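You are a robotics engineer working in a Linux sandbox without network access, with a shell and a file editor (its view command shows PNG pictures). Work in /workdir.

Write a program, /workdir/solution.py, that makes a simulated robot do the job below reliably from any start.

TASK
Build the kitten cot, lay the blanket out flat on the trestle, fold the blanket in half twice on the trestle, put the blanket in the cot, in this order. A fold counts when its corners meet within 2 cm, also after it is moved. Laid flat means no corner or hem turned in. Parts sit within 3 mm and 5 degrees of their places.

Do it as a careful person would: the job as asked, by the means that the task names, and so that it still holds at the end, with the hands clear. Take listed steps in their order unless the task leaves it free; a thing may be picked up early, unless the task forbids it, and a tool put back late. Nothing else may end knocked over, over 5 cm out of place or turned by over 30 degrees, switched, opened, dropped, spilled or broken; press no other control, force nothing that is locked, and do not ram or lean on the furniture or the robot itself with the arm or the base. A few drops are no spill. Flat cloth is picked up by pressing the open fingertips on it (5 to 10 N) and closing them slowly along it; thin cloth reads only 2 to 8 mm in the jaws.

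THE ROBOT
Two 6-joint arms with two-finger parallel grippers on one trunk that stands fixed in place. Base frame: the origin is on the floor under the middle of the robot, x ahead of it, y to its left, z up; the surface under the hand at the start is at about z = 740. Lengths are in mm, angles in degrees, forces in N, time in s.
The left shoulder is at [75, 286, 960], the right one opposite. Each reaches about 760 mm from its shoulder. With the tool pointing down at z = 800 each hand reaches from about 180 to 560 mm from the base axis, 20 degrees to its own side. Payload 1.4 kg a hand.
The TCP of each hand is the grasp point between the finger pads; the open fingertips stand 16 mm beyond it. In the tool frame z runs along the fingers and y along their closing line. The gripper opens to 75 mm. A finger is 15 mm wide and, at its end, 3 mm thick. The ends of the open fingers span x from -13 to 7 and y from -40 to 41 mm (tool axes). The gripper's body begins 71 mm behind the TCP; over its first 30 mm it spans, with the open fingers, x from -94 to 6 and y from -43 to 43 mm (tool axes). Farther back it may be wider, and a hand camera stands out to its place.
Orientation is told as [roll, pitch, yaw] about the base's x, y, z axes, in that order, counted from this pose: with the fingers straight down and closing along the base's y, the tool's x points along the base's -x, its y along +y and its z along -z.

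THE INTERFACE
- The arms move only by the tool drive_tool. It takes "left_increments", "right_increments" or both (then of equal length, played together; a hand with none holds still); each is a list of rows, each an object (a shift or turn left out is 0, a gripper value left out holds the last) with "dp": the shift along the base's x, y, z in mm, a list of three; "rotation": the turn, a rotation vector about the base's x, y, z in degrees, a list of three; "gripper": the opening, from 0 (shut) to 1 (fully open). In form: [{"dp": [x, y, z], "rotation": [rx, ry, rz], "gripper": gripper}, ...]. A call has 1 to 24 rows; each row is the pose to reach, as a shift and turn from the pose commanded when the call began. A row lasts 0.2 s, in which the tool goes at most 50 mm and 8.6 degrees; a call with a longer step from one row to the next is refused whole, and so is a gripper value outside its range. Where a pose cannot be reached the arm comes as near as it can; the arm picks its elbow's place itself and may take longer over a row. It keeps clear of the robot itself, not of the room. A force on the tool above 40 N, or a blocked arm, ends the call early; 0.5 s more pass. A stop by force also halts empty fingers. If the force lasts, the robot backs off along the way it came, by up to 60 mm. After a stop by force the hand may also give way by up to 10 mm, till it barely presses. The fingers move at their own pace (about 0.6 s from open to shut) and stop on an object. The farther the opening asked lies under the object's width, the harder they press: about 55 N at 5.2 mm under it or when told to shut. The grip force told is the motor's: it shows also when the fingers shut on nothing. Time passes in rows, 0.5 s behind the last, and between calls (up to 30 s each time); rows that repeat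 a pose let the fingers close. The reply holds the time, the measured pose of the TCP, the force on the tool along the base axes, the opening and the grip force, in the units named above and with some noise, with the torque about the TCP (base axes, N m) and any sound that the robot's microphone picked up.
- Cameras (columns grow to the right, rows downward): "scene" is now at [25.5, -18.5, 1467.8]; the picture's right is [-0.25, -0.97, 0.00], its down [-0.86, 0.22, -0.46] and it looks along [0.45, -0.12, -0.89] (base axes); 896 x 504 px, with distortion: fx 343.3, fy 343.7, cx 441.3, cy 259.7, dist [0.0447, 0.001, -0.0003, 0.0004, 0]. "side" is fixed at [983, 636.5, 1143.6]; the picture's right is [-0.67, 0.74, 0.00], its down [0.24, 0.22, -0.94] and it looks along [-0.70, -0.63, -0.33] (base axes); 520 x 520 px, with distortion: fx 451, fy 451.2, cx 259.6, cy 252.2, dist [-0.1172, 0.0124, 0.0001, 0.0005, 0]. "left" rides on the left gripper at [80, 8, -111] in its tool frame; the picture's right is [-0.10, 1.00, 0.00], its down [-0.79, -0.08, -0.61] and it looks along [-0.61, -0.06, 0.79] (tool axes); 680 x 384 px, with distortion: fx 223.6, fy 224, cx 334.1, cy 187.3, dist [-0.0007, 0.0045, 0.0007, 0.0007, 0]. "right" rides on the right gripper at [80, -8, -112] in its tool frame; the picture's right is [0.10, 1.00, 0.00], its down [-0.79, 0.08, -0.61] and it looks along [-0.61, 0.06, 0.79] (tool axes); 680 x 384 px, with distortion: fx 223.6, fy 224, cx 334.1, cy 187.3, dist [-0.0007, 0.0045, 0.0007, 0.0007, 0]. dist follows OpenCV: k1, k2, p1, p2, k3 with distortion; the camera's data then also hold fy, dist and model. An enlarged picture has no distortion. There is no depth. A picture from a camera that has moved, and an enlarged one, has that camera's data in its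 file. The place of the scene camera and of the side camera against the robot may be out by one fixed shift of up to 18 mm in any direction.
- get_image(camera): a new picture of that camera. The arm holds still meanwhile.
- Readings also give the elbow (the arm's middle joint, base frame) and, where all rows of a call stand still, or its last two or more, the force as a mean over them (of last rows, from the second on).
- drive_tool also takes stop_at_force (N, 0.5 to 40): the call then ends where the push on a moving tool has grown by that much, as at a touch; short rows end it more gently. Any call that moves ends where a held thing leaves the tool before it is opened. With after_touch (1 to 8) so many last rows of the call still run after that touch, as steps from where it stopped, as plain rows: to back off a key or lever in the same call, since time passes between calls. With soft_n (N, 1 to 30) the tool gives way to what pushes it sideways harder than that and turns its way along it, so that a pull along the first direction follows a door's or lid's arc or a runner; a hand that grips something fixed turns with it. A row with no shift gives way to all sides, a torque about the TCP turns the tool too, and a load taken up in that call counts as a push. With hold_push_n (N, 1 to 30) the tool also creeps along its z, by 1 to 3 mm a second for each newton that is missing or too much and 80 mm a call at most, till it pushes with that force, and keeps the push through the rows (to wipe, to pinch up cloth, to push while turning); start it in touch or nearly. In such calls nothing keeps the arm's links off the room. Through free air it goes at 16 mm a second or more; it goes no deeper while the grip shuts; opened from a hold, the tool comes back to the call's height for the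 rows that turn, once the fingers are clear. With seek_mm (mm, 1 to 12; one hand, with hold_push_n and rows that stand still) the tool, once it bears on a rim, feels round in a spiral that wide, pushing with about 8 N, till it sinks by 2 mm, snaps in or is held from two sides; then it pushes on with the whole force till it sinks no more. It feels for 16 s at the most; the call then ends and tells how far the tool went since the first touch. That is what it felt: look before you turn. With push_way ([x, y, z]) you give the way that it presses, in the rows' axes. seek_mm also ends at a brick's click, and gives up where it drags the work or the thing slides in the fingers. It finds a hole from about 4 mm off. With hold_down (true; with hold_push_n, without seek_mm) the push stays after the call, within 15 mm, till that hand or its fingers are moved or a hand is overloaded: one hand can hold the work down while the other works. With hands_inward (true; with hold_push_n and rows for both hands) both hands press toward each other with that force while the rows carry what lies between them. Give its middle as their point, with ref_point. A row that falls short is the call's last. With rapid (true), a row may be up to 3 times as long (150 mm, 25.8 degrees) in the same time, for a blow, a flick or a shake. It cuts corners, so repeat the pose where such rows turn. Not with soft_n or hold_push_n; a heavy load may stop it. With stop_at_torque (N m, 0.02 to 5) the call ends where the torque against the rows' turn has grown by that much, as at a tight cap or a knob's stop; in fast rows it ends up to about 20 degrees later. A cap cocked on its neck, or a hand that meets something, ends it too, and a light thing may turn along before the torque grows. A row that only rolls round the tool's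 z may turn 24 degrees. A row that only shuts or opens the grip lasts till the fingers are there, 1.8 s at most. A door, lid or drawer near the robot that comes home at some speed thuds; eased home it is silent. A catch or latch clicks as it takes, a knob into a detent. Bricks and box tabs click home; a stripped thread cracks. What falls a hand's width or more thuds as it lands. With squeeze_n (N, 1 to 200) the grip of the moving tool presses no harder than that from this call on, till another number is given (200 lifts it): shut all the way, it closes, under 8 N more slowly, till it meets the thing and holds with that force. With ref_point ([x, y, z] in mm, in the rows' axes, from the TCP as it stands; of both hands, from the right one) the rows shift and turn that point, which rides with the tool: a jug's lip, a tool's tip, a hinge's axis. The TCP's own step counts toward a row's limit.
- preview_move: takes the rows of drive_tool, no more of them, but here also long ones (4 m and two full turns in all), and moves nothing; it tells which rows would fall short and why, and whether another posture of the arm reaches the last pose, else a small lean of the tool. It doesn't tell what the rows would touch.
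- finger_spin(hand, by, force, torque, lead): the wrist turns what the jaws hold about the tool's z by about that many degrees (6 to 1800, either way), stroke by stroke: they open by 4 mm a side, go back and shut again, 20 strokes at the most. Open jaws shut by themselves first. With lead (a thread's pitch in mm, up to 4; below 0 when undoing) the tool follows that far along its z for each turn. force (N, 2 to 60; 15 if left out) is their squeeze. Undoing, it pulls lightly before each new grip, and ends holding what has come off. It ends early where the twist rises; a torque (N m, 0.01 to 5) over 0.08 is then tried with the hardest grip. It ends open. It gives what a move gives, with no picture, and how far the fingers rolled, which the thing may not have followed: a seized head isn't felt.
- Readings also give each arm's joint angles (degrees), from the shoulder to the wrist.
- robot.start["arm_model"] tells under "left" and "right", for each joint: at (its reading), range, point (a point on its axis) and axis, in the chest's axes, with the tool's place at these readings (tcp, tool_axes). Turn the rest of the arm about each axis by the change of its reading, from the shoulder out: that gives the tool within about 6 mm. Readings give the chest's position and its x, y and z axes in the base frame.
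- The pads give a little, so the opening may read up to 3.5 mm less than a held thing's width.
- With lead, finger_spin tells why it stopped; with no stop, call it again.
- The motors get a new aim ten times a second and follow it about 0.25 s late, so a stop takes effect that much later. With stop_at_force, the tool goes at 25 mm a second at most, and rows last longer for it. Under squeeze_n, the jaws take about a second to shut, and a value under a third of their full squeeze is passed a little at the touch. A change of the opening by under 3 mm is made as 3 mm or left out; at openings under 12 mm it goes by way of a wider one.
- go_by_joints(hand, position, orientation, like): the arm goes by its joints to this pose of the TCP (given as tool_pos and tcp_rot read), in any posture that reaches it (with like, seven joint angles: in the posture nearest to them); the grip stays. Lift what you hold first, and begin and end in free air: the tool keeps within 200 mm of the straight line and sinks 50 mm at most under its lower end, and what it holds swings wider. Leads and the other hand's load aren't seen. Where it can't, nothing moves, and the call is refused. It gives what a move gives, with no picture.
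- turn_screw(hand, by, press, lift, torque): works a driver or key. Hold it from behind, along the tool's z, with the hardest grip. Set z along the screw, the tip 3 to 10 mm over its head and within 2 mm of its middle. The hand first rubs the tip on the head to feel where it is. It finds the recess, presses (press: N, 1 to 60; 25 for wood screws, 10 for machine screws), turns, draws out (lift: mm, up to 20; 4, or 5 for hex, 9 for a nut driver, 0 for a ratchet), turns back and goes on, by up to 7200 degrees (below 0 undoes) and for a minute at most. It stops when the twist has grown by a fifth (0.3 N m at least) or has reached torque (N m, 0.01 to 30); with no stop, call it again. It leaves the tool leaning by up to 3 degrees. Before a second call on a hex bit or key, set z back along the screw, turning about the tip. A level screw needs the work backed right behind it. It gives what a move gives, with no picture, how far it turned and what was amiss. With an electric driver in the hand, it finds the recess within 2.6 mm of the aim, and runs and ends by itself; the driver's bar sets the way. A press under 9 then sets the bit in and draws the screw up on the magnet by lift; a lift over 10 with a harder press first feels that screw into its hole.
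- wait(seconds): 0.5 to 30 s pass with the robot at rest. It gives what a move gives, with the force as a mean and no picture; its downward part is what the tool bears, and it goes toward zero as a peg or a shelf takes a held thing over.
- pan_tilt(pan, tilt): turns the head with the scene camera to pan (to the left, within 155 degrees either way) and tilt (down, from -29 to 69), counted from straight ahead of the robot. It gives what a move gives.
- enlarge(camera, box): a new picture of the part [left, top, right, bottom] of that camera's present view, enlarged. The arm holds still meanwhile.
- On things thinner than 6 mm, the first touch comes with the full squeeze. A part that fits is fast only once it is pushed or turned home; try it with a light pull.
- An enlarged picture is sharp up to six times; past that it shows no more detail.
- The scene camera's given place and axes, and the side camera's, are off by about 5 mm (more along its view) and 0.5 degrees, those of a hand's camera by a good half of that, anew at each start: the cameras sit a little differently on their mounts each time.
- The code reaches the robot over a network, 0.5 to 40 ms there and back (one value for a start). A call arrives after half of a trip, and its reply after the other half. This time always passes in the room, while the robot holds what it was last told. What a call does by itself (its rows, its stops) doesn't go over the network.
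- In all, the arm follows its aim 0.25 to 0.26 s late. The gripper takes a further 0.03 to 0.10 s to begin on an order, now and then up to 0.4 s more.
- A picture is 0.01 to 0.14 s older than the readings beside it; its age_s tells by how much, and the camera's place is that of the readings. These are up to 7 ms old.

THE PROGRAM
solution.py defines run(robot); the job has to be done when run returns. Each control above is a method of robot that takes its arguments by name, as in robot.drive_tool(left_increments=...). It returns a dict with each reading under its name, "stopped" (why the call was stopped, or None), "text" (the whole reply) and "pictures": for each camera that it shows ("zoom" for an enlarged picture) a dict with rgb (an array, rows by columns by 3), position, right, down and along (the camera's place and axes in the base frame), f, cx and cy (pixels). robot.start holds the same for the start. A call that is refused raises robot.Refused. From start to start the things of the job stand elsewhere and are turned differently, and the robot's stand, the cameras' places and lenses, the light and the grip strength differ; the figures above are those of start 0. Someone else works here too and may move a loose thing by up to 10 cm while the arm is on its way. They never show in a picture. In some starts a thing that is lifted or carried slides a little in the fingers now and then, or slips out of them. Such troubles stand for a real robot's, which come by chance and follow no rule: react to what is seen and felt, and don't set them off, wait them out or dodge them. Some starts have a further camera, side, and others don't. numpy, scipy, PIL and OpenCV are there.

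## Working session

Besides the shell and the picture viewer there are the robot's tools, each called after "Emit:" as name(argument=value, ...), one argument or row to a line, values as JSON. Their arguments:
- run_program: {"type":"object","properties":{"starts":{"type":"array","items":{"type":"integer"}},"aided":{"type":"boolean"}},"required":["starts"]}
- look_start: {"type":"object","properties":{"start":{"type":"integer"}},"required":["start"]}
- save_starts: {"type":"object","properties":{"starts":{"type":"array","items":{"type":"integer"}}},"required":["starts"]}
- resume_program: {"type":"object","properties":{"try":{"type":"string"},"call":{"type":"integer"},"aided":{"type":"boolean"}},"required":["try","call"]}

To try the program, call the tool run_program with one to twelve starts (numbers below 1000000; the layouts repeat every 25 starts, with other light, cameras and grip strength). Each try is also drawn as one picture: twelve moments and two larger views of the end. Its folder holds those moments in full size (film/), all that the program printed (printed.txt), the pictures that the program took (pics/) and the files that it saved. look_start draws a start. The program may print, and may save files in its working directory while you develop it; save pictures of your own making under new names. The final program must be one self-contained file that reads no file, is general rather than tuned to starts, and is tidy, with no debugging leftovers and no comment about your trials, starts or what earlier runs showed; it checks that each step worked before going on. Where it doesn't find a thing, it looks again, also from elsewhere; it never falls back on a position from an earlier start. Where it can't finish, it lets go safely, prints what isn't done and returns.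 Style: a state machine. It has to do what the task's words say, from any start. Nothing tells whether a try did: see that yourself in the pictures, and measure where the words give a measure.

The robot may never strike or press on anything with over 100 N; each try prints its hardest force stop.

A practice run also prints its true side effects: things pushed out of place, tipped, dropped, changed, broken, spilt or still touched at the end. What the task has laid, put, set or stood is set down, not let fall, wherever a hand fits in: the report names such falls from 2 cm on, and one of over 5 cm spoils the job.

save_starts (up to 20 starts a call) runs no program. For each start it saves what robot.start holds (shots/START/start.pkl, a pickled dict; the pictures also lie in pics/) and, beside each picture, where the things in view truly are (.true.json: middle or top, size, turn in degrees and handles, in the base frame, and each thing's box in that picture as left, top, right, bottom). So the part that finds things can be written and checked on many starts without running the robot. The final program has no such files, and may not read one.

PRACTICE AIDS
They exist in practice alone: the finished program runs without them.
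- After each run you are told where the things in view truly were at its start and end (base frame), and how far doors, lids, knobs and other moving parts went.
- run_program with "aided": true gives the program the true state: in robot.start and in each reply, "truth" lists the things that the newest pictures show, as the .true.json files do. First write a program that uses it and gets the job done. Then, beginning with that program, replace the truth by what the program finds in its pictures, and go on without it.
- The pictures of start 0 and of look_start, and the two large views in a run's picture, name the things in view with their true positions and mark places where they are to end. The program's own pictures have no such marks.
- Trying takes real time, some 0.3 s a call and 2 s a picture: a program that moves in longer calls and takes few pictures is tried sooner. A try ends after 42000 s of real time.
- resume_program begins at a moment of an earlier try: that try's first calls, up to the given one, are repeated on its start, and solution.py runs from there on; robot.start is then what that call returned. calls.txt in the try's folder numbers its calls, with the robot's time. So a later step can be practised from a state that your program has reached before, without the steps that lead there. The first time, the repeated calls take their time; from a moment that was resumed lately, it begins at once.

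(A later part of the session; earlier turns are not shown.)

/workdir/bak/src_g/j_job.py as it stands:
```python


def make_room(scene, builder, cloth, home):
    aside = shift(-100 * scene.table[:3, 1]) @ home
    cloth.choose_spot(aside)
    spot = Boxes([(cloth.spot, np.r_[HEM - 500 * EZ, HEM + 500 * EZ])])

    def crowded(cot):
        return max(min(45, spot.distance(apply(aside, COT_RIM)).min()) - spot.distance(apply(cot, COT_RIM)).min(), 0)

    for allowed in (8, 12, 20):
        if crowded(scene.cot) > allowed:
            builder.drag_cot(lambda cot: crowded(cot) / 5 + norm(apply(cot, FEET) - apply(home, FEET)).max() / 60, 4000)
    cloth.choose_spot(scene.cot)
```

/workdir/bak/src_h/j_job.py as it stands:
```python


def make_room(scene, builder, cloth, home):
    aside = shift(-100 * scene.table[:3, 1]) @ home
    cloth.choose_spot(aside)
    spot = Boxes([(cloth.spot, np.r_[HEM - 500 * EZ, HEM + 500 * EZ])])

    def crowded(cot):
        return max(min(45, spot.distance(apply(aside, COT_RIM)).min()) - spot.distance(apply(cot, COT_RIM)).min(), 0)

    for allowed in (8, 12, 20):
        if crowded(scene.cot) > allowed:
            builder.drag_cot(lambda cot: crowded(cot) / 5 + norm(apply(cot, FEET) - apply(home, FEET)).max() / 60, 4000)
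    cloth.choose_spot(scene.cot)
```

```bash
cd /workdir; wc -l src/*.py; cat src/j_job.py
```

```text
   204 src/a_base.py
   222 src/b_shapes.py
    81 src/c_room.py
   252 src/d_rig.py
   430 src/e_survey.py
   113 src/f_reach.py
   480 src/g_build.py
   358 src/h_cloth.py
   173 src/i_fold.py
   199 src/j_job.py
  2512 total


# ---------------------------------------------------------------- the job

class State(enum.Enum):
    """The steps of the job in their order, each with the number of times that it may be begun."""

    SURVEY = "find the things", 3
    FETCH_BOARD = "take the boards from the rack", 10
    PASS_BOARD = "pass the boards from hand to hand", 16
    INSERT_BOARD = "slide the boards into the cot's posts", 10
    CHECK_BOARD = "check that the boards are seated", 10
    MAKE_ROOM = "make room for the blanket", 5
    SPREAD = "lay the blanket out flat", 12
    FOLD_ONCE = "fold the blanket in half", 8
    FOLD_TWICE = "fold the blanket in half again", 8
    DRAW_COT_NEAR = "draw the cot up to the blanket", 8
    TUCK_IN = "put the blanket in the cot", 6
    TIDY_UP = "slide the cot and the rack back", 4
    INSPECT = "check how the blanket lies", 40
    WITHDRAW = "take the hands clear", 3
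    DONE = "", 0

    def __init__(self, task, attempts):
        self.task, self.attempts = task, attempts


# How a step needs the blanket to lie: its size, and how far the sides and the corners may be from that.
NEEDS = {State.FOLD_ONCE: ((392, 515), 14, 13), State.FOLD_TWICE: ((200, 525), 30, 30),
         State.DRAW_COT_NEAR: ((205, 265), 40, 35), State.TUCK_IN: ((205, 265), 40, 35)}


class Job:
    """The state machine: each state has a method that does its step, checks it and names the next state."""

    def __init__(self, robot):
        self.rig = Rig(robot)
        self.scene = Scene(self.rig)
        self.builder, self.cloth = Builder(self.rig, self.scene), Cloth(self.rig, self.scene)
        self.spreader, self.folder = Spreader(self.cloth), Folder(self.cloth)
        self.begun, self.setbacks = dict.fromkeys(State, 0), dict.fromkeys(State, 0)
        self.homes = self.outline = self.due = None

    def run(self, state=State.SURVEY):
        while self.begun[state] < state.attempts:
            self.begun[state] += 1
            trace("STATE", state.name, job=(self, state))
            try:
                following = getattr(self, state.name.lower())()
                self.setbacks[state], state = 0, following
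            except Exception as trouble:
                print("Could not %s: %s." % (state.task, trouble))
                trace("", why(trouble), quiet=True)
                self.setbacks[state] += 1
                state = self.recover(state)
        if state is not State.DONE:
            self.give_up(state)

    def recover(self, state):
        """Gets the hands into a safe state after a setback, and names the state to go on from."""
        if state in (State.FETCH_BOARD, State.PASS_BOARD, State.INSERT_BOARD):
            self.builder.back_off()
            return State.PASS_BOARD if self.builder.holder else State.CHECK_BOARD if self.builder.placed else State.FETCH_BOARD
        if state in (State.MAKE_ROOM, State.DRAW_COT_NEAR, State.TIDY_UP):
            self.builder.back_off()
        if state in (State.SPREAD, State.FOLD_ONCE, State.FOLD_TWICE, State.TUCK_IN):
            self.cloth.put_down()
            return State.INSPECT
        return state

    def give_up(self, state):
            if self.builder.holder:
                self.builder.put_back(self.board())
            self.scene.rest(which=2)
        steps = list(State)
        print("Not done: %s." % "; ".join(step.task for step in steps[steps.index(state):-1]))

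    def board(self):
        return next(name for name in BOARDS if name not in self.scene.seated)

    def survey(self):
        self.scene.survey()
        self.homes = {name: getattr(self.scene, name) for name in ("cot", "rack", "leaflet")}
        return State.FETCH_BOARD

    def fetch_board(self):
        scene, name = self.scene, self.board()
        if self.setbacks[State.FETCH_BOARD]:
            scene.rest(which=2)
            scene.find_cot()
            self.rig.look()
            scene.seek_rack([other for other in BOARDS if other not in scene.seated])
        self.builder.bring_within_reach(name)
        self.builder.fetch(name)
        return State.PASS_BOARD

    def pass_board(self):
        if self.builder.can_insert(self.board()):
            return State.INSERT_BOARD
        self.builder.pass_on(self.board())
        return State.PASS_BOARD

    def insert_board(self):
        self.builder.insert(self.board())
        return State.CHECK_BOARD

    def check_board(self):
        self.builder.check_seat(self.board())
        return State.FETCH_BOARD if len(self.scene.seated) < len(BOARDS) else State.MAKE_ROOM

    def make_room(self):
        """Slides the rack, the leaflet and the cot aside as far as the flat blanket needs it."""
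        scene, cloth = self.scene, self.cloth
        aside = shift(-100 * scene.table[:3, 1]) @ self.homes["cot"]
        scene.find_cot()
        cloth.choose_spot(cot=aside, rack=None, leaflet=nudge(self.homes["leaflet"], scene.table)[1])
        spot = Boxes([(cloth.spot, np.r_[HEM - 500 * EZ, HEM + 500 * EZ])])

        def crowded(cot):
            return max(min(45, spot.distance(apply(aside, COT_RIM)).min()) - spot.distance(apply(cot, COT_RIM)).min(), 0)

        if spot.distance(apply(scene.rack, RACK)).min() < 70 and self.setbacks[State.MAKE_ROOM] < 2:
            scene.find_empty_rack()
            places = np.concatenate([frame(turn(EZ, yaw) @ scene.rack[:3, :3], scene.places(15, 40)) for yaw in range(-30, 31, 15)])
            points = apply(places, RACK)
            costs = (np.maximum(120 - spot.distance(points).min(1), 0) + astray(places, scene.rack, RACK) / 4
                     + 1e3 * ~(scene.on_table(points, 10) & (scene.room(points, rack=None) > 40) & (points[..., 0] > 230)).all(1))
            self.builder.slide_rack(places[np.argsort(costs)[:200]])
        if spot.distance(apply(scene.leaflet, FOOT_LINE)).min() < 40 and astray(scene.leaflet, self.homes["leaflet"], FOOT_LINE) < 10:
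            self.builder.nudge_leaflet()
        for allowed in (8, 12, 20):
            if crowded(scene.cot) > allowed and self.setbacks[State.MAKE_ROOM] < 3:
                self.builder.drag_cot(lambda cot: crowded(cot) / 5 + astray(cot, self.homes["cot"]) / 60, 4000, 160)
        cloth.choose_spot()
        return State.INSPECT

    def inspect(self):
        """Goes on to the step that is due if the blanket lies as that step needs it, or else lays it out anew."""
        self.outline, state = self.cloth.look(), self.due
        if state in NEEDS and self.setbacks[state] < 2:
            size, *allowed = NEEDS[state]
            if np.less(misfit(self.outline, self.cloth.way(), size), allowed).all():
                return state
        self.setbacks.update(dict.fromkeys(NEEDS, 0))
        return State.SPREAD

    def corners(self):
        return rectangle(self.outline, self.cloth.way())

    def spread(self):
        self.due = State.FOLD_ONCE
        self.spreader.spread(self.outline, self.setbacks[State.SPREAD] % 3 == 2)
        return State.INSPECT

    def fold_once(self):
        self.folder.fold_once(self.corners())
        self.due = State.FOLD_TWICE
        return State.INSPECT

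    def fold_twice(self):
        self.folder.fold_twice(self.corners())
        self.due = State.DRAW_COT_NEAR
        return State.INSPECT

    def draw_cot_near(self):
        """Slides the cot to where both hands reach into it."""
        scene, transfer = self.scene, Transfer(self.corners())
        scene.find_cot()
        places = np.concatenate([frame(turn(EZ, yaw) @ self.homes["cot"][:3, :3], scene.places(10, 150)) for yaw in range(-120, -59, 10)])
        places = places[np.abs(norm(places[:, :3, 3] - self.outline.points.mean(0)) - 380) < 70]
        places = places[self.builder.free_for_cot(places, 30)]
        self.builder.steer_cot(min(places, key=lambda cot: transfer.strain(cot) + astray(cot, scene.cot) / 100), 22)
        self.due = State.TUCK_IN
        return State.INSPECT

    def tuck_in(self):
        self.folder.tuck_in(self.corners())
        return State.TIDY_UP

    def tidy_up(self):
        scene, homes = self.scene, self.homes
        scene.heap = None
        scene.find_cot()
        self.builder.steer_cot(homes["cot"], 25)
        for allowed in (20, 30):
            if astray(scene.rack, homes["rack"], RACK) > allowed:
                scene.find_empty_rack()
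                self.builder.slide_rack([homes["rack"]])
        return State.WITHDRAW

    def withdraw(self):
        self.scene.rest(which=2)
        return State.DONE


def run(robot):
    Job(robot).run()
```

```bash
cd /workdir; cat src/i_fold.py
```

```text
# ---------------------------------------------------------------- folding

Q = dict(lead=11, grip=24, inset=16, splay=45, nod=30, d=36, narrow=40, short=42, end=125, hangturn=0, drag=10, low=18, wide=45)


def rectangle(outline, way):
    """Where the four sides of an outline meet, counter-clockwise from the near right as seen along a heading."""
    points = outline.points[:, :2]
    box = cv2.boxPoints(cv2.minAreaRect(points.astype(np.float32))).astype(float)
    box = np.array([box[np.argmax(unit(box - box.mean(0)) @ toward(way + angle)[:2])] for angle in (-135, -45, 45, 135)])

    def side(start, end, across):
        run, inset = (points - start) @ unit(end - start), (points - start) @ unit(across - start)
        near = points[(inset < 50) & (run > 35) & (run < 120)]
        if len(near) < 10:
            raise Trouble("the blanket doesn't lie as a rectangle")
        x, y, *point = cv2.fitLine(near.astype(np.float32), cv2.DIST_HUBER, 0, 0.01, 0.01).ravel()
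        return -y, x, np.dot((-y, x), point)

    lines = np.array([(side(corner, before, after), side(corner, after, before))
                      for before, corner, after in zip(np.roll(box, 1, 0), box, np.roll(box, -1, 0))])
    return np.array([at_height(np.linalg.solve(pair[:, :2], pair[:, 2]), TABLE_Z) for pair in lines])


def misfit(outline, way, size):
    """By how many mm an outline's sides miss a size, and by how many it strays from sharp corners and fair sides."""
    if abs(outline.area / np.prod(size) - 1) < 0.2:
        with contextlib.suppress(Trouble):
            corners = rectangle(outline, way)
            sides = np.roll(corners, -1, 0) - corners
            dents = np.abs(np.cross(unit(sides), outline.points[:, None] - corners)[..., 2]).min(1)
            gaps = norm((outline.points[:, None] - corners)[..., :2]).min(0)
            trace("misfit", norm(sides), dents.max(), gaps)
            return np.abs(norm(sides) - np.tile(size, 2)).max(), max(dents.max() / 2, gaps.max())
    return np.inf, np.inf


class Fold:
    """The way of the hands that bring one edge of the lying blanket over onto the opposite one.

    corners run counter-clockwise from the right end of the edge that is lifted, as seen along the fold;
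    sides tells for each hand whether it takes the left end (1) or the right one (-1).
    """

    def __init__(self, corners, sides, layers, drag):
        self.sides, self.layers, self.grip = sides, layers, Q["grip"] + 3 * layers
        start, end = corners[[0, 3]].mean(0), corners[[1, 2]].mean(0)
        self.way, self.length = heading(end - start), norm(end - start)
        self.ends = {hand: corners[(3 + side) // 2] - drag * toward(self.way) for hand, side in sides.items()}
        self.nips = {hand: corner_nip(corners[(3 + 3 * side) // 2], self.way - 45 * side, layers).facing(self.way)
                     for hand, side in sides.items()}
        lying, free, half = self.length / 2 + 25, self.length - self.grip, norm(corners[3] - corners[0]) / 2 - 17
        line = self.length - drag - lying - 42
        high = np.interp(lying, *trailing(free, np.linspace(0, free - 1, 50)))
        course = [(12 + line / 4, 0.4 * high), (0.6 * line, 0.75 * high), (line, high), (line + 10, free - lying + 35)]
        self.lift = {hand: [self.station(start, (run, side * half, up), side, 0, give=30) for run, up in course]
                     for hand, side in sides.items()}
        for row in self.lift.values():
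            row[-1].shown = np.array(list(self.ends.values()))

    def station(self, origin, offset, side, share, **options):
        """The fingers turn from the hanging cloth to the lying one as the share of it that lies grows."""
        return Station(origin + turn(EZ, self.way) @ offset, self.way + Q["splay"] * side * share, -Q["nod"] * share,
                       np.array([0.4, 0.15, 0.25]) + 0.5 * (share == 1), sway=-25 * side * (1 - share), **options)

    def descent(self):
        free = self.length / 2 - self.grip
        course = [(*trailing(free, share * free, 0.25), share) for share in (0, 0.15, 0.4, 0.65)] + [(free, 11, 1)]
        return {hand: [self.station(self.ends[hand], (run - self.length / 2, -side * Q["inset"], up + 6 * self.layers), side, share,
                                    opening=20, margin=4, give=0) for run, up, share in course] for hand, side in self.sides.items()}

    def course(self):
        return {hand: self.lift[hand][2:] + row[2::2] for hand, row in self.descent().items()}


class Transfer:
    """The way of the hands that carry the folded blanket by the ends of its open long edge and lay it across the cot."""

    def __init__(self, corners):
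        held, free = corners[1:3].mean(0), corners[[0, 3]].mean(0)
        way, self.sides = heading(free - held), {"left": -1, "right": 1}
        self.start, self.length = frame(turn(EZ, way), held), norm(free - held)
        self.half, self.hanging = norm(corners[1] - held) - Q["narrow"], self.length - Q["short"]
        self.nips = {hand: Squeeze(corners[(3 - side) // 2], way - 45 * side, Q["d"]).facing(way) for hand, side in self.sides.items()}

    def bed(self, cot):
        """Where in the cot the held edge is to lie."""
        return max((cot @ frame(turn(EZ, way)) @ shift(-self.length / 2, 0, COT_FLOOR) for way in (0, 180)), key=lambda bed: -bed[1, 1])

    def strain(self, cot):
        """How far the hands must stretch, huddle up to the body or turn, to lay the blanket in a cot that stands so."""
        bed = self.bed(cot)
        points = apply(bed, [[(run, side * self.half, 0) for run in (self.length, 30)] for side in self.sides.values()])
        reach = norm((points - [[ARM_BASE[hand]] for hand in self.sides])[..., :2])
        return (((np.maximum(reach - 560, 0) / 50) ** 2 + (np.maximum(270 - points[..., 0], 0) / 25) ** 2).sum()
                + (heading(-bed[:3, 0]) / 30) ** 2)

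    def stations(self, place, course):
        """The hands turn from the lying cloth to the hanging one as they rise."""
        return {hand: [Station(apply(place, (run, side * self.half, up)), heading(place[:3, 0]) + 45 * side * (1 - Q["hangturn"] * share), 0,
                               (0.4, 0.2, 0.5 - 0.2 * share), opening=40 - 20 * share, margin=4, give=30 * int(share))
                       for run, up in course for share in [np.clip(up / 100 - 0.3, 0, 1)]] for hand, side in self.sides.items()}

    def lift(self, cot):
        rise = self.stations(self.start, [(70, 110), (0.6 * self.length, self.hanging - 20), (0.6 * self.length, self.hanging + 100)])
        over = self.stations(self.bed(cot), [(0.6 * self.length, self.hanging + 80), (self.length + Q["drag"], self.hanging + 20)])
        return {hand: rise[hand] + over[hand] for hand in HANDS}

    def descent(self, cot):
        course = [trailing(self.hanging, share * self.hanging) for share in (0.05, 0.2, 0.4, 0.6, 0.75)]
        return self.stations(self.bed(cot), [(self.length + Q["drag"] - run, up) for run, up in course] + [(Q["short"] - 8, Q["low"])])

    def course(self, cot):
        return {hand: self.lift(cot)[hand][2::2] + self.descent(cot)[hand][2::3] for hand in HANDS}


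class Folder:
    """Folds the flat blanket twice and lays it in the cot."""

    def __init__(self, cloth):
        self.cloth, self.rig, self.scene = cloth, cloth.rig, cloth.scene

    def fold(self, folds, lead):
        """Makes the easiest of some folds; lead tells how far the corners are to land from those that are seen."""
        cloth, rig = self.cloth, self.rig
        fold = min(folds, key=lambda fold: cloth.effort(fold.nips, fold.course())) if folds[1:] else folds[0]
        trace("fold", fold.sides, fold.ends)
        cloth.take(fold.nips, fold.course())
        cloth.carry(fold.lift, pace=0.4)
        tips = [t for t in cloth.look().tips() if t.score > 0.02]
        moves = {}
        for hand, side in fold.sides.items():
            seen = [at_height(t.point - fold.ends[hand], 0) for t in tips if abs(wrap(t.inward - fold.way + 135 * side)) < 25]
            if seen and min(map(norm, seen)) < 70:
                moves[hand] = min(seen, key=norm)
        trace("moves", moves)
        if not moves:
            raise Trouble("the corners that are to be met are not in sight")
        for hand in HANDS:
            fold.ends[hand] += moves[hand if hand in moves else OTHER[hand]] + turn(EZ, fold.way) @ lead
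        paths = cloth.plan(fold.descent(), cloth.flips)[0]
        for part in (slice(0, 1), slice(1, 3), slice(3, 5)):
            rig.move({hand: path[part] for hand, path in paths.items()}, pace=0.35, bias=rig.sag(HANDS, 0.6))
            trace("stage", stage=(cloth, fold))
        rig.settle(HANDS, 4, 1)
        trace("stage", stage=(cloth, fold))
        cloth.let_go({hand: fold.way + 45 * side for hand, side in fold.sides.items()})

    def fold_once(self, corners):
        """Folds the near half onto the far one, which it first draws as near as it may lie."""
        crease, back = (corners[[0, 3]] + corners[[1, 2]]) / 2, unit(corners[0] - corners[1])
        drag = max(drag for drag in range(0, 221, 5) if not drag or (self.scene.on_table(crease + drag * back, 35).all()
                                                                     and (crease + drag * back)[:, 0].min() > 255))
        self.fold([Fold(corners, {"left": 1, "right": -1}, 1, drag)], (0, -Q["lead"], 0))

    def fold_twice(self, corners):
        drag = np.clip(-50 - corners[1, 1], 30, LONG / 2 - 15)
        self.fold([Fold(np.roll(corners, 1, 0), {"left": side, "right": -side}, 2, drag) for side in (1, -1)], (0, 0, 0))

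    def tuck_in(self, corners):
        cloth, rig, cot, transfer = self.cloth, self.rig, self.scene.cot, Transfer(corners)
        cloth.take(transfer.nips, transfer.course(cot))
        trace("taken", tuck=cloth)
        cloth.carry(transfer.lift(cot), pace=0.4)
        rig.stay(HANDS, bias=rig.sag(HANDS, 0.7), rows=4)
        trace("over", tuck=cloth)
        cloth.carry(transfer.descent(cot), pace=0.4)
        trace("laid", tuck=cloth)
        cloth.flips, way = {}, heading(transfer.bed(cot)[:3, 0])
        rig.stay(HANDS, dict.fromkeys(HANDS, (10, Q["wide"])), rows=6, more=True)
        rig.move({hand: shift(100 * EZ - 10 * toward(way - 45 * side)) @ rig.goal[hand] for hand, side in transfer.sides.items()}, pace=0.4)
```

```bash
cd /workdir; cat src/h_cloth.py
```

```text
# ---------------------------------------------------------------- handling the blanket

LONG, SHORT = 520.0, 380.0
DIAGONAL = np.hypot(LONG, SHORT)
HEM = np.r_[block((-SHORT / 2, SHORT / 2), np.linspace(-LONG / 2, LONG / 2, 19), [0]),
            block(np.linspace(-SHORT / 2, SHORT / 2, 14), (-LONG / 2, -LONG / 3, LONG / 3, LONG / 2), [0])]
P = dict(slide=15, depth=50, step=8, floor=10, press=8, wipe=0, tension=12)


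def trailing(length, laid, friction=0.3):
    """How far beyond a cloth's free end, and how high, it is held so that a part of it lies taut."""
    pull, hanging = friction * laid + 1e-3, length - laid
    return laid + pull * np.arcsinh(hanging / pull), np.hypot(hanging, pull) - pull


class Nip:
    """Where the fingers are to meet on the cloth, and from how far before and beyond that point along a heading.

    The finger beyond stands higher by a step, on the layers that the finger before is to scoop off the trestle.
    """

    def __init__(self, point, closing, before, beyond=0.0, care=(1, 0.7, 4), step=0.0, level=TABLE_Z):
        self.point, self.closing, self.care, self.step = at_height(point, level), closing, care, step
        self.opening, self.back, self.up = before + beyond, (before - beyond) / 2, 2 + 0.8 * step * before / (before + beyond)

    def facing(self, way):
        """Counts the closing line from that end which is nearer to a heading, so that the cloth isn't twisted."""
        if abs(wrap(self.closing - way)) > 90:
            self.closing, self.back, self.step = self.closing + 180, -self.back, -self.step
        return self

    def nod(self, opening):
        return np.degrees(np.arcsin(self.step / max(opening, abs(self.step) + P["floor"])))

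    def stations(self):
        """Above the cloth, open on it, and shut."""
        first, last = self.nod(self.opening), self.nod(0)
        return [Station(self.point + 85 * EZ, self.closing, first, (0.4, 0.2, 0.4), FREE, self.opening, 6, self.back, drop=60),
                Station(self.point + self.up * EZ, self.closing, first, self.care, pinching(first), self.opening, 4, self.back, 0),
                Station(self.point + self.up * EZ, self.closing, last, self.care, pinching(last), 20, 2, self.back / 2, 0)]

    def shutting(self, start, end, share):
        """The hand's pose, between the open and the shut one, when the jaws have gone a share of their way."""
        first, now, last = (self.nod(opening * self.opening) for opening in (1, 1 - share, 0))
        pose, follow = (blend(start, end, (now - first) / (last - first)), (1.1, 1.1, 0.5)) if self.step else (start, 0.5)
        return shift(tip(start) + (self.point - tip(start)) * follow * share - tip(pose)) @ pose


class Squeeze(Nip):
    """The fingertips stand on the trestle on either side of a corner, and gather all its layers as they follow it inward."""

    def __init__(self, corner, inward, depth):
        super().__init__(corner + depth * toward(inward), inward + 90, 37.5, 37.5, (2, 0.5, 4))
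        self.slide = P["slide"] * toward(inward)

    def shutting(self, start, end, share):
        return shift(share * self.slide) @ start


def corner_nip(point, inward, layers=1):
    depth, step = {1: (44, 0), 2: (P["depth"], P["step"])}[layers]
    return Nip(point + depth * toward(inward), inward, depth + 14, step=step)


def approaches(nips, later):
    return {hand: nip.stations() + (later[hand] if later else []) for hand, nip in nips.items()}


class Cloth:
    """Pinches, carries and lays the blanket."""

    def __init__(self, rig, scene):
        self.rig, self.scene = rig, scene
        self.flips, self.spot, self.run_up = {}, None, 0.0

    def at(self, away, left, up=0.0):
        return apply(self.spot, (away, left, up))

    def local(self, points):
        return apply(inverse(self.spot), points)

    def way(self, degrees=0.0):
        return heading(self.spot[:3, 0]) + degrees

    def choose_spot(self, **moved):
        """Picks the place for the flat blanket: clear of the edges and of the things, in sight and near."""
        scene, eye = self.scene, self.rig.view.eye
        spots = scene.table @ np.concatenate([frame(turn(EZ, yaw), block(np.arange(-190, -60, 6), np.arange(-130, 260, 10), [0]))
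                                              for yaw in range(-12, 13, 3)])
        points = apply(spots, HEM)
        edges = (scene.table_size / 2 + 5 - np.abs(apply(inverse(scene.table), points)[..., :2])).min(-1)
        over_beam = eye + (points - eye) * (eye[2] - 899) / (eye[2] - TABLE_Z)
        room = np.minimum.reduce([edges, scene.room(points, **moved), BODY.distance(over_beam - 30 * EZ)]).min(1)
        scores = np.interp(room, (-200, 28, 38), (-200, 28, 31)) - 0.15 * norm(spots[:, :2, 3] - (250, -20))
        self.spot = spots[np.argmax(scores)]
        self.run_up = max(far for far in range(0, 51, 5)
                          if not far or scene.room(apply(self.spot, HEM[HEM[:, 0] > 150] + far * EX), **moved).min() > 3)
        trace("spot", self.spot[:3, 3], self.way(), room[np.argmax(scores)], self.run_up)

    def look(self):
        region = apply(self.spot, HEM * (1.1, 1.1, 1))
        self.scene.expect_blanket(region)
        self.scene.step_aside([hand for hand in HANDS if hand not in self.flips], region)
        outline = self.scene.find_blanket()
        trace("blanket", outline.area / LONG / SHORT, outline=outline)
        return outline

    def plan(self, stations, flips=None):
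        cost, paths, flips = plan_paths(self.rig, stations, self.scene.boxes("table", "blanket"), flips,
                                        any(hand not in stations for hand in self.flips))
        if not np.isfinite(cost):
            raise Trouble("the blanket is out of reach")
        for hand in paths:
            if OTHER[hand] not in {**paths, **self.flips}:
                self.scene.make_way(hand, paths[hand])
        return paths, flips

    def effort(self, nips, later=None):
        return plan_paths(self.rig, approaches(nips, later), self.scene.boxes("table", "blanket"), None,
                          any(hand not in nips for hand in self.flips))[0]

    def take(self, nips, later):
        for _ in range(2):
            if self.pinch({hand: nip for hand, nip in nips.items() if hand not in self.flips}, None if self.flips else later):
                return
        raise Trouble("the fingers got no hold of the blanket")

    def pinch(self, nips, later=None):
        """Presses the open fingertips on the cloth, closes them slowly and lifts; later are stations to go on to."""
        rig = self.rig
        paths, flips = self.plan(approaches(nips, later))
        downs = {hand: path[1] for hand, path in paths.items()}
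        rig.travel({hand: path[0] for hand, path in paths.items()}, self.scene.boxes(),
                   {hand: nip.opening for hand, nip in nips.items()}, more=True)
        rig.move({hand: shift(22 * EZ) @ pose for hand, pose in downs.items()})
        rig.move(downs, bias=rig.sag(nips), more=True)
        free = {hand: rig.bias[hand] for hand in nips}

        def pressing():
            return {hand: free[hand] + rig.lean(hand, -P["press"] * EZ) for hand in nips}

        rig.stay(nips, bias=pressing(), rows=2)
        trace("pressed", [(tip(rig.pose(h)) - tip(rig.goal[h]), rig.goal[h][:3, 2]) for h in nips], peek=(self, nips))
        with contextlib.suppress(Stopped):
            for shares in itertools.pairwise(np.linspace(0, 1, 5)):
                rig.move({hand: nip.shutting(*paths[hand][1:3], shares[1]) for hand, nip in nips.items()},
                         {hand: nip.opening * np.subtract(1, shares) for hand, nip in nips.items()},
                         bias=pressing(), rows=2, more=shares[1] < 1)
                trace("closing", peek=(self, nips), quiet=not PEEK)
        with contextlib.suppress(Stopped):
            if any(rig.opening[hand] for hand in nips):
                rig.stay(nips, dict.fromkeys(nips, 0))
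        with contextlib.suppress(Stopped):
            rig.move({hand: shift(45 * EZ) @ rig.goal[hand] for hand in nips}, bias=free, pace=0.5)
        trace("pinched", [(h[0], rig.gap(h), (tip(rig.pose(h)) - nips[h].point).astype(int)) for h in nips], grips=(rig, nips))
        self.flips.update({hand: flips[hand] for hand in nips if 0.8 < rig.gap(hand) < 35 and not rig.opening[hand]})
        return all(hand in self.flips for hand in nips)

    def carry(self, stations, **options):
        self.rig.move(self.plan(stations, self.flips)[0], **options)
        if not options.get("more") and any(self.rig.gap(hand) < 0.8 for hand in stations):
            raise Trouble("the blanket slipped out")

    def line(self, course, **options):
        """Stations for both hands from rows of (away, span, up)."""
        return {hand: [Station(self.at(away, SIDE[hand] * span / 2, up), self.way(), **options)
                       for away, span, up in course] for hand in HANDS}

    def span(self):
        return norm(tip(self.rig.pose("left")) - tip(self.rig.pose("right")))

    def stretch(self):
        """Lifts the blanket and parts the hands until it is taut between them; gives their distance."""
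        rig = self.rig
        self.carry(self.line([(60, max(self.span(), 350), 420)]), pace=0.6)
        while True:
            across = tip(rig.goal["left"]) - tip(rig.goal["right"])
            if norm(across) > min(self.span() + 22, DIAGONAL):
                trace("taut", norm(across), self.span())
                return self.span()
            rig.move({hand: shift(20 * SIDE[hand] * unit(across)) @ rig.goal[hand] for hand in HANDS})

    def lay(self, hem, span, hanging):
        """Lands the hanging cloth's end so far away, and draws the hands back and down to the near side of its place."""
        near = 14 - SHORT / 2
        course = [(0, hanging + 15)] + [trailing(hanging, share * hanging, 0.12) for share in (0.05, 0.2, 0.4, 0.6, 0.75)]
        course = [(hem - back, up) for back, up in course if hem - back > near]
        course += [(max(hem - hanging - 60, near), 10)] * int(hem - near > hanging - 30)
        paths = self.plan({hand: [Station(self.at(away, side * span / 2, up), self.way(-30 * side * (up < 100)), 15 * (up < 100),
                                          (0.3, 0.3, 0.3), opening=20, margin=12 if up > 100 else 4)
                                  for away, up in course] for hand, side in SIDE.items()}, self.flips)[0]
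        self.rig.move({hand: path[0] for hand, path in paths.items()}, pace=0.3)
        self.rig.stay(paths, bias=self.rig.sag(paths, 0.7), rows=4, more=True)
        self.rig.move({hand: path[1:] for hand, path in paths.items()}, pace=0.45)
        trace("laid", [tip(self.rig.pose(h)).astype(int) for h in HANDS], hem, [self.local(tip(p[0])).astype(int) for p in paths.values()])

    def let_go(self, outward):
        """Opens hands and strokes the cloth out with them, each toward a heading."""
        rig, stations = self.rig, {}
        flips = {hand: self.flips[hand] for hand in outward}
        for hand, way in outward.items():
            closing, point = heading(rig.goal[hand][:3, 1]) + 180 * flips[hand], tip(rig.goal[hand])
            stations[hand] = [Station(point + out * toward(way) + up * EZ, closing, care=(0.4, 0.15, 0.15), opening=30, margin=2)
                              for out, up in ((15 + P["wipe"], 0), (15 + P["wipe"], 45), (10, 110))]
        paths = self.plan(stations, flips)[0]
        rig.move({hand: shift(10 * toward(way)) @ rig.goal[hand] for hand, way in outward.items()},
                 dict.fromkeys(outward, 30), rows=4, more=True)
        self.flips = {hand: flip for hand, flip in self.flips.items() if hand not in outward}
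        rig.move(paths, pace=0.5)

    def put_down(self):
        """Lowers what the hands still hold of the blanket onto the trestle, and takes them off it."""
        rig = self.rig
        self.flips = {hand: flip for hand, flip in self.flips.items() if 0.8 < rig.gap(hand) < 20}
        with contextlib.suppress(Trouble):
            if self.flips:
                height = max(tip(rig.goal[hand])[2] for hand in self.flips) - TABLE_Z
                stations = self.line([(20, 260, max(height, 150)), (-90, 260, 40)])
                self.carry({hand: stations[hand] for hand in self.flips}, pace=0.5, more=True)
                self.let_go({hand: self.way(90 * SIDE[hand]) for hand in self.flips})
        self.flips = {}
        for hand in HANDS:
            with contextlib.suppress(Trouble):
                rig.stay([hand], {hand: 40}, rows=3, more=True)
                rig.move({hand: shift(max(TABLE_Z + 90 - tip(rig.goal[hand])[2], 0) * EZ) @ rig.goal[hand]}, bias=unbiased([hand]))

    def nips(self, tips):
        return {hand: corner_nip(t.point, t.inward).facing(self.way()) for hand, t in tips.items()}

    def within_reach(self, choices):
        """The first of some choices of tips, by hand, that can be pinched; None if none can."""
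        return next((tips for tips in choices if self.scene.room([t.point for t in tips.values()]).min() > 0
                     and self.effort(self.nips(tips)) < 25), None)

    def grab(self, tips, stirred=False):
        """Pinches up a tip of the outline with each hand named; where the cloth was stirred it looks for that tip anew."""
        for attempt in range(3):
            if attempt or stirred:
                seen = self.look().tips()
                tips = {hand: min(seen, key=lambda t: norm(t.point - old.point) - 40 * t.score)
                        for hand, old in tips.items() if hand not in self.flips}
            if self.pinch(self.nips(tips), None if self.flips else self.line([(100, LONG, 400)])):
                return
        raise Trouble("the fingers got no hold of the blanket")


class Spreader:
    """Lays the blanket out flat."""

    def __init__(self, cloth):
        self.cloth, self.rig, self.scene = cloth, cloth.rig, cloth.scene
        self.rng, self.shortfall = np.random.default_rng(0), 15.0

    def trail(self, hand, length):
        """Hangs the blanket from one hand and draws it aside, so that a corner that hangs so low lies in the open."""
        cloth, side = self.cloth, SIDE[hand]
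        points = [at_height((tip(self.rig.goal[hand]) + cloth.at(-50, -150 * side)) / 2, TABLE_Z + 300)]
        points += [cloth.at(away, side * (aside * length - 145), up * length) for away, aside, up in
                   ((-80, 0, 0.83), (-80, 0, 1.06), (-70, 0.01, 1), (0, 0.41, 0.6), (30, 0.69, 0.59))]
        path = cloth.plan({hand: [Station(point, cloth.way(), care=(0.1, 0.15, 0.15)) for point in points]}, cloth.flips)[0][hand]
        self.rig.move({hand: path[:3]}, pace=0.6)
        self.rig.move({hand: path[3:]}, pace=0.4)

    def take_anywhere(self, outline):
        """Pinches the blanket wherever it can be had, also in the cot; gives the hand that holds it."""
        cloth, scene, rim = self.cloth, self.scene, outline.points[:, :2].astype(np.float32)
        points = [point for point in self.rng.uniform(outline.points.min(0), outline.points.max(0), (300, 3))
                  if cv2.pointPolygonTest(rim, point[:2], True) > 22]
        points = np.array(points)[np.argsort(-np.minimum(scene.room(points), 45), kind="stable")]
        in_cot = outline.picture.on_level(outline.picture.pixels(points), TABLE_Z + COT_FLOOR + 3)
        points = np.r_[points[scene.room(points) > 30][:12], in_cot[scene.room(in_cot) < -55][:12]]
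        for point in points:
            hand = min(HANDS, key=lambda hand: norm(point - ARM_BASE[hand]))
            nips = {hand: Nip(point, cloth.way(), 28, 28, care=(0.1, 0.7, 4), level=point[2] - 2)}
            if cloth.effort(nips) < 10 and cloth.pinch(nips):
                return hand
        raise Trouble("the fingers got no hold of the blanket")

    def take_by_the_tail(self, outline, anywhere):
        """Takes the blanket up with one hand, and its lowest corner with the other, which it names."""
        cloth = self.cloth
        tips = sorted(outline.tips(), key=lambda t: -norm(t.point - outline.points.mean(0)) - 200 * (t.score > 0.6)
                      - 3 * min(t.point[0] - 225, 0))
        first = not anywhere and cloth.within_reach({hand: t} for t in tips for hand in HANDS[::1 if cloth.local(t.point)[1] > 100 else -1])
        if first:
            cloth.grab(first)
        hand = min(first) if first else self.take_anywhere(outline)
        for length in (630, 420)[::1 if first else -1]:
            self.trail(hand, length)
            with contextlib.suppress(Unseen):
                tips = sorted(cloth.look().tips(), key=lambda t: -t.point @ toward(cloth.way(-100 * SIDE[hand])) - 80 * t.score)
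                tail = cloth.within_reach({OTHER[hand]: t} for t in tips[:3])
                if tail:
                    cloth.grab(tail)
                    return OTHER[hand]
        raise Trouble("no corner of the blanket is within reach")

    def long_edges(self, tips):
        """The pairs of tips, by hand, that look like the ends of a long edge, the best first."""
        pairs = [(a, b) for a, b in itertools.permutations(tips, 2) if min(a.score, b.score) > 0.15
                 and LONG - 70 < norm(a.point - b.point) < LONG + 25 and (a.point - b.point) @ self.cloth.spot[:3, 1] > 300]
        pairs.sort(key=lambda pair: -sum(t.score + self.cloth.local(t.point)[0] / 400 for t in pair))
        return [dict(zip(HANDS, pair)) for pair in pairs]

    def trade(self, outline, tips, surer, doubt):
        """Gives up a hold for the free corner from which a long hem runs to the other hand; names the surer hand.

        doubt tells how much it counts against a trade that it gives up the hold that is more surely on a corner.
        """
        cloth, holds = self.cloth, {hand: tip(self.rig.pose(hand)) for hand in HANDS}
        high = holds[surer][2] > TABLE_Z + 60

        def merit(hand, corner):
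            hold = holds[OTHER[hand]]
            return (4 * max(outline.hem(corner.point, hold), high) + 1.5 * min(corner.score / 0.4, 1)
                    - min(abs(norm(corner.point - hold) + 45 - LONG) / 100, 1.2) - doubt * (hand == surer))

        choices = sorted(itertools.product(HANDS, tips), key=lambda choice: -merit(*choice))
        choice = cloth.within_reach({hand: corner} for hand, corner in choices[:4])
        if not choice:
            raise Trouble("no corner of the blanket is within reach")
        (hand, corner), = choice.items()
        trace("trade", hand, corner.point, corner.score, merit(hand, corner))
        cloth.let_go({hand: cloth.way(135 * SIDE[hand])})
        cloth.grab(choice, high)
        return hand if corner.score > 0.25 else OTHER[hand]

    def lay_out(self, surer):
        """Lays the blanket down from both hands until they hold a long edge and it lies taut before them."""
        cloth, misses = self.cloth, 0
        for _ in range(7):
            span = cloth.stretch()
            hanging = np.interp(span, (400, 440, 520, 620), (500, 352, 391, 320))
            beyond = cloth.run_up + self.shortfall if 440 < span < 520 else min(450 - cloth.spot[0, 3], cloth.run_up)
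            cloth.lay(SHORT / 2 + beyond, min(span + P["tension"], LONG + 20), hanging)
            outline, near = cloth.look(), cloth.local(tip(self.rig.goal["left"]))[0]
            tips = [t for t in outline.tips() if cloth.local(t.point)[0] > near + 150]
            if span < 440 or outline.area < 0.6 * LONG * SHORT or misses > 1 and not self.long_edges(tips):
                surer, misses = self.trade(outline, tips, surer, 0.1 if span > 590 else 1.5), 0
                continue
            away, left, _ = cloth.local(outline.points).T
            slack = near + hanging - away[np.abs(left) < 40].max()
            trace("slack", slack, self.shortfall, len(self.long_edges(tips)))
            if self.long_edges(tips):
                if slack < 12 or misses > 1:
                    return cloth.let_go({hand: cloth.way(135 * SIDE[hand]) for hand in HANDS})
                self.shortfall = min(self.shortfall + slack, 55)
            misses += 1
        raise Trouble("no long edge of the blanket was found")

    def spread(self, outline, afresh):
        """One round of laying the blanket out; afresh, it makes no use of how the blanket lies."""
        edge = not afresh and self.cloth.within_reach(self.long_edges(outline.tips()))
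        if edge:
            self.cloth.grab(edge)
        self.lay_out("left" if edge else self.take_by_the_tail(outline, afresh))
```

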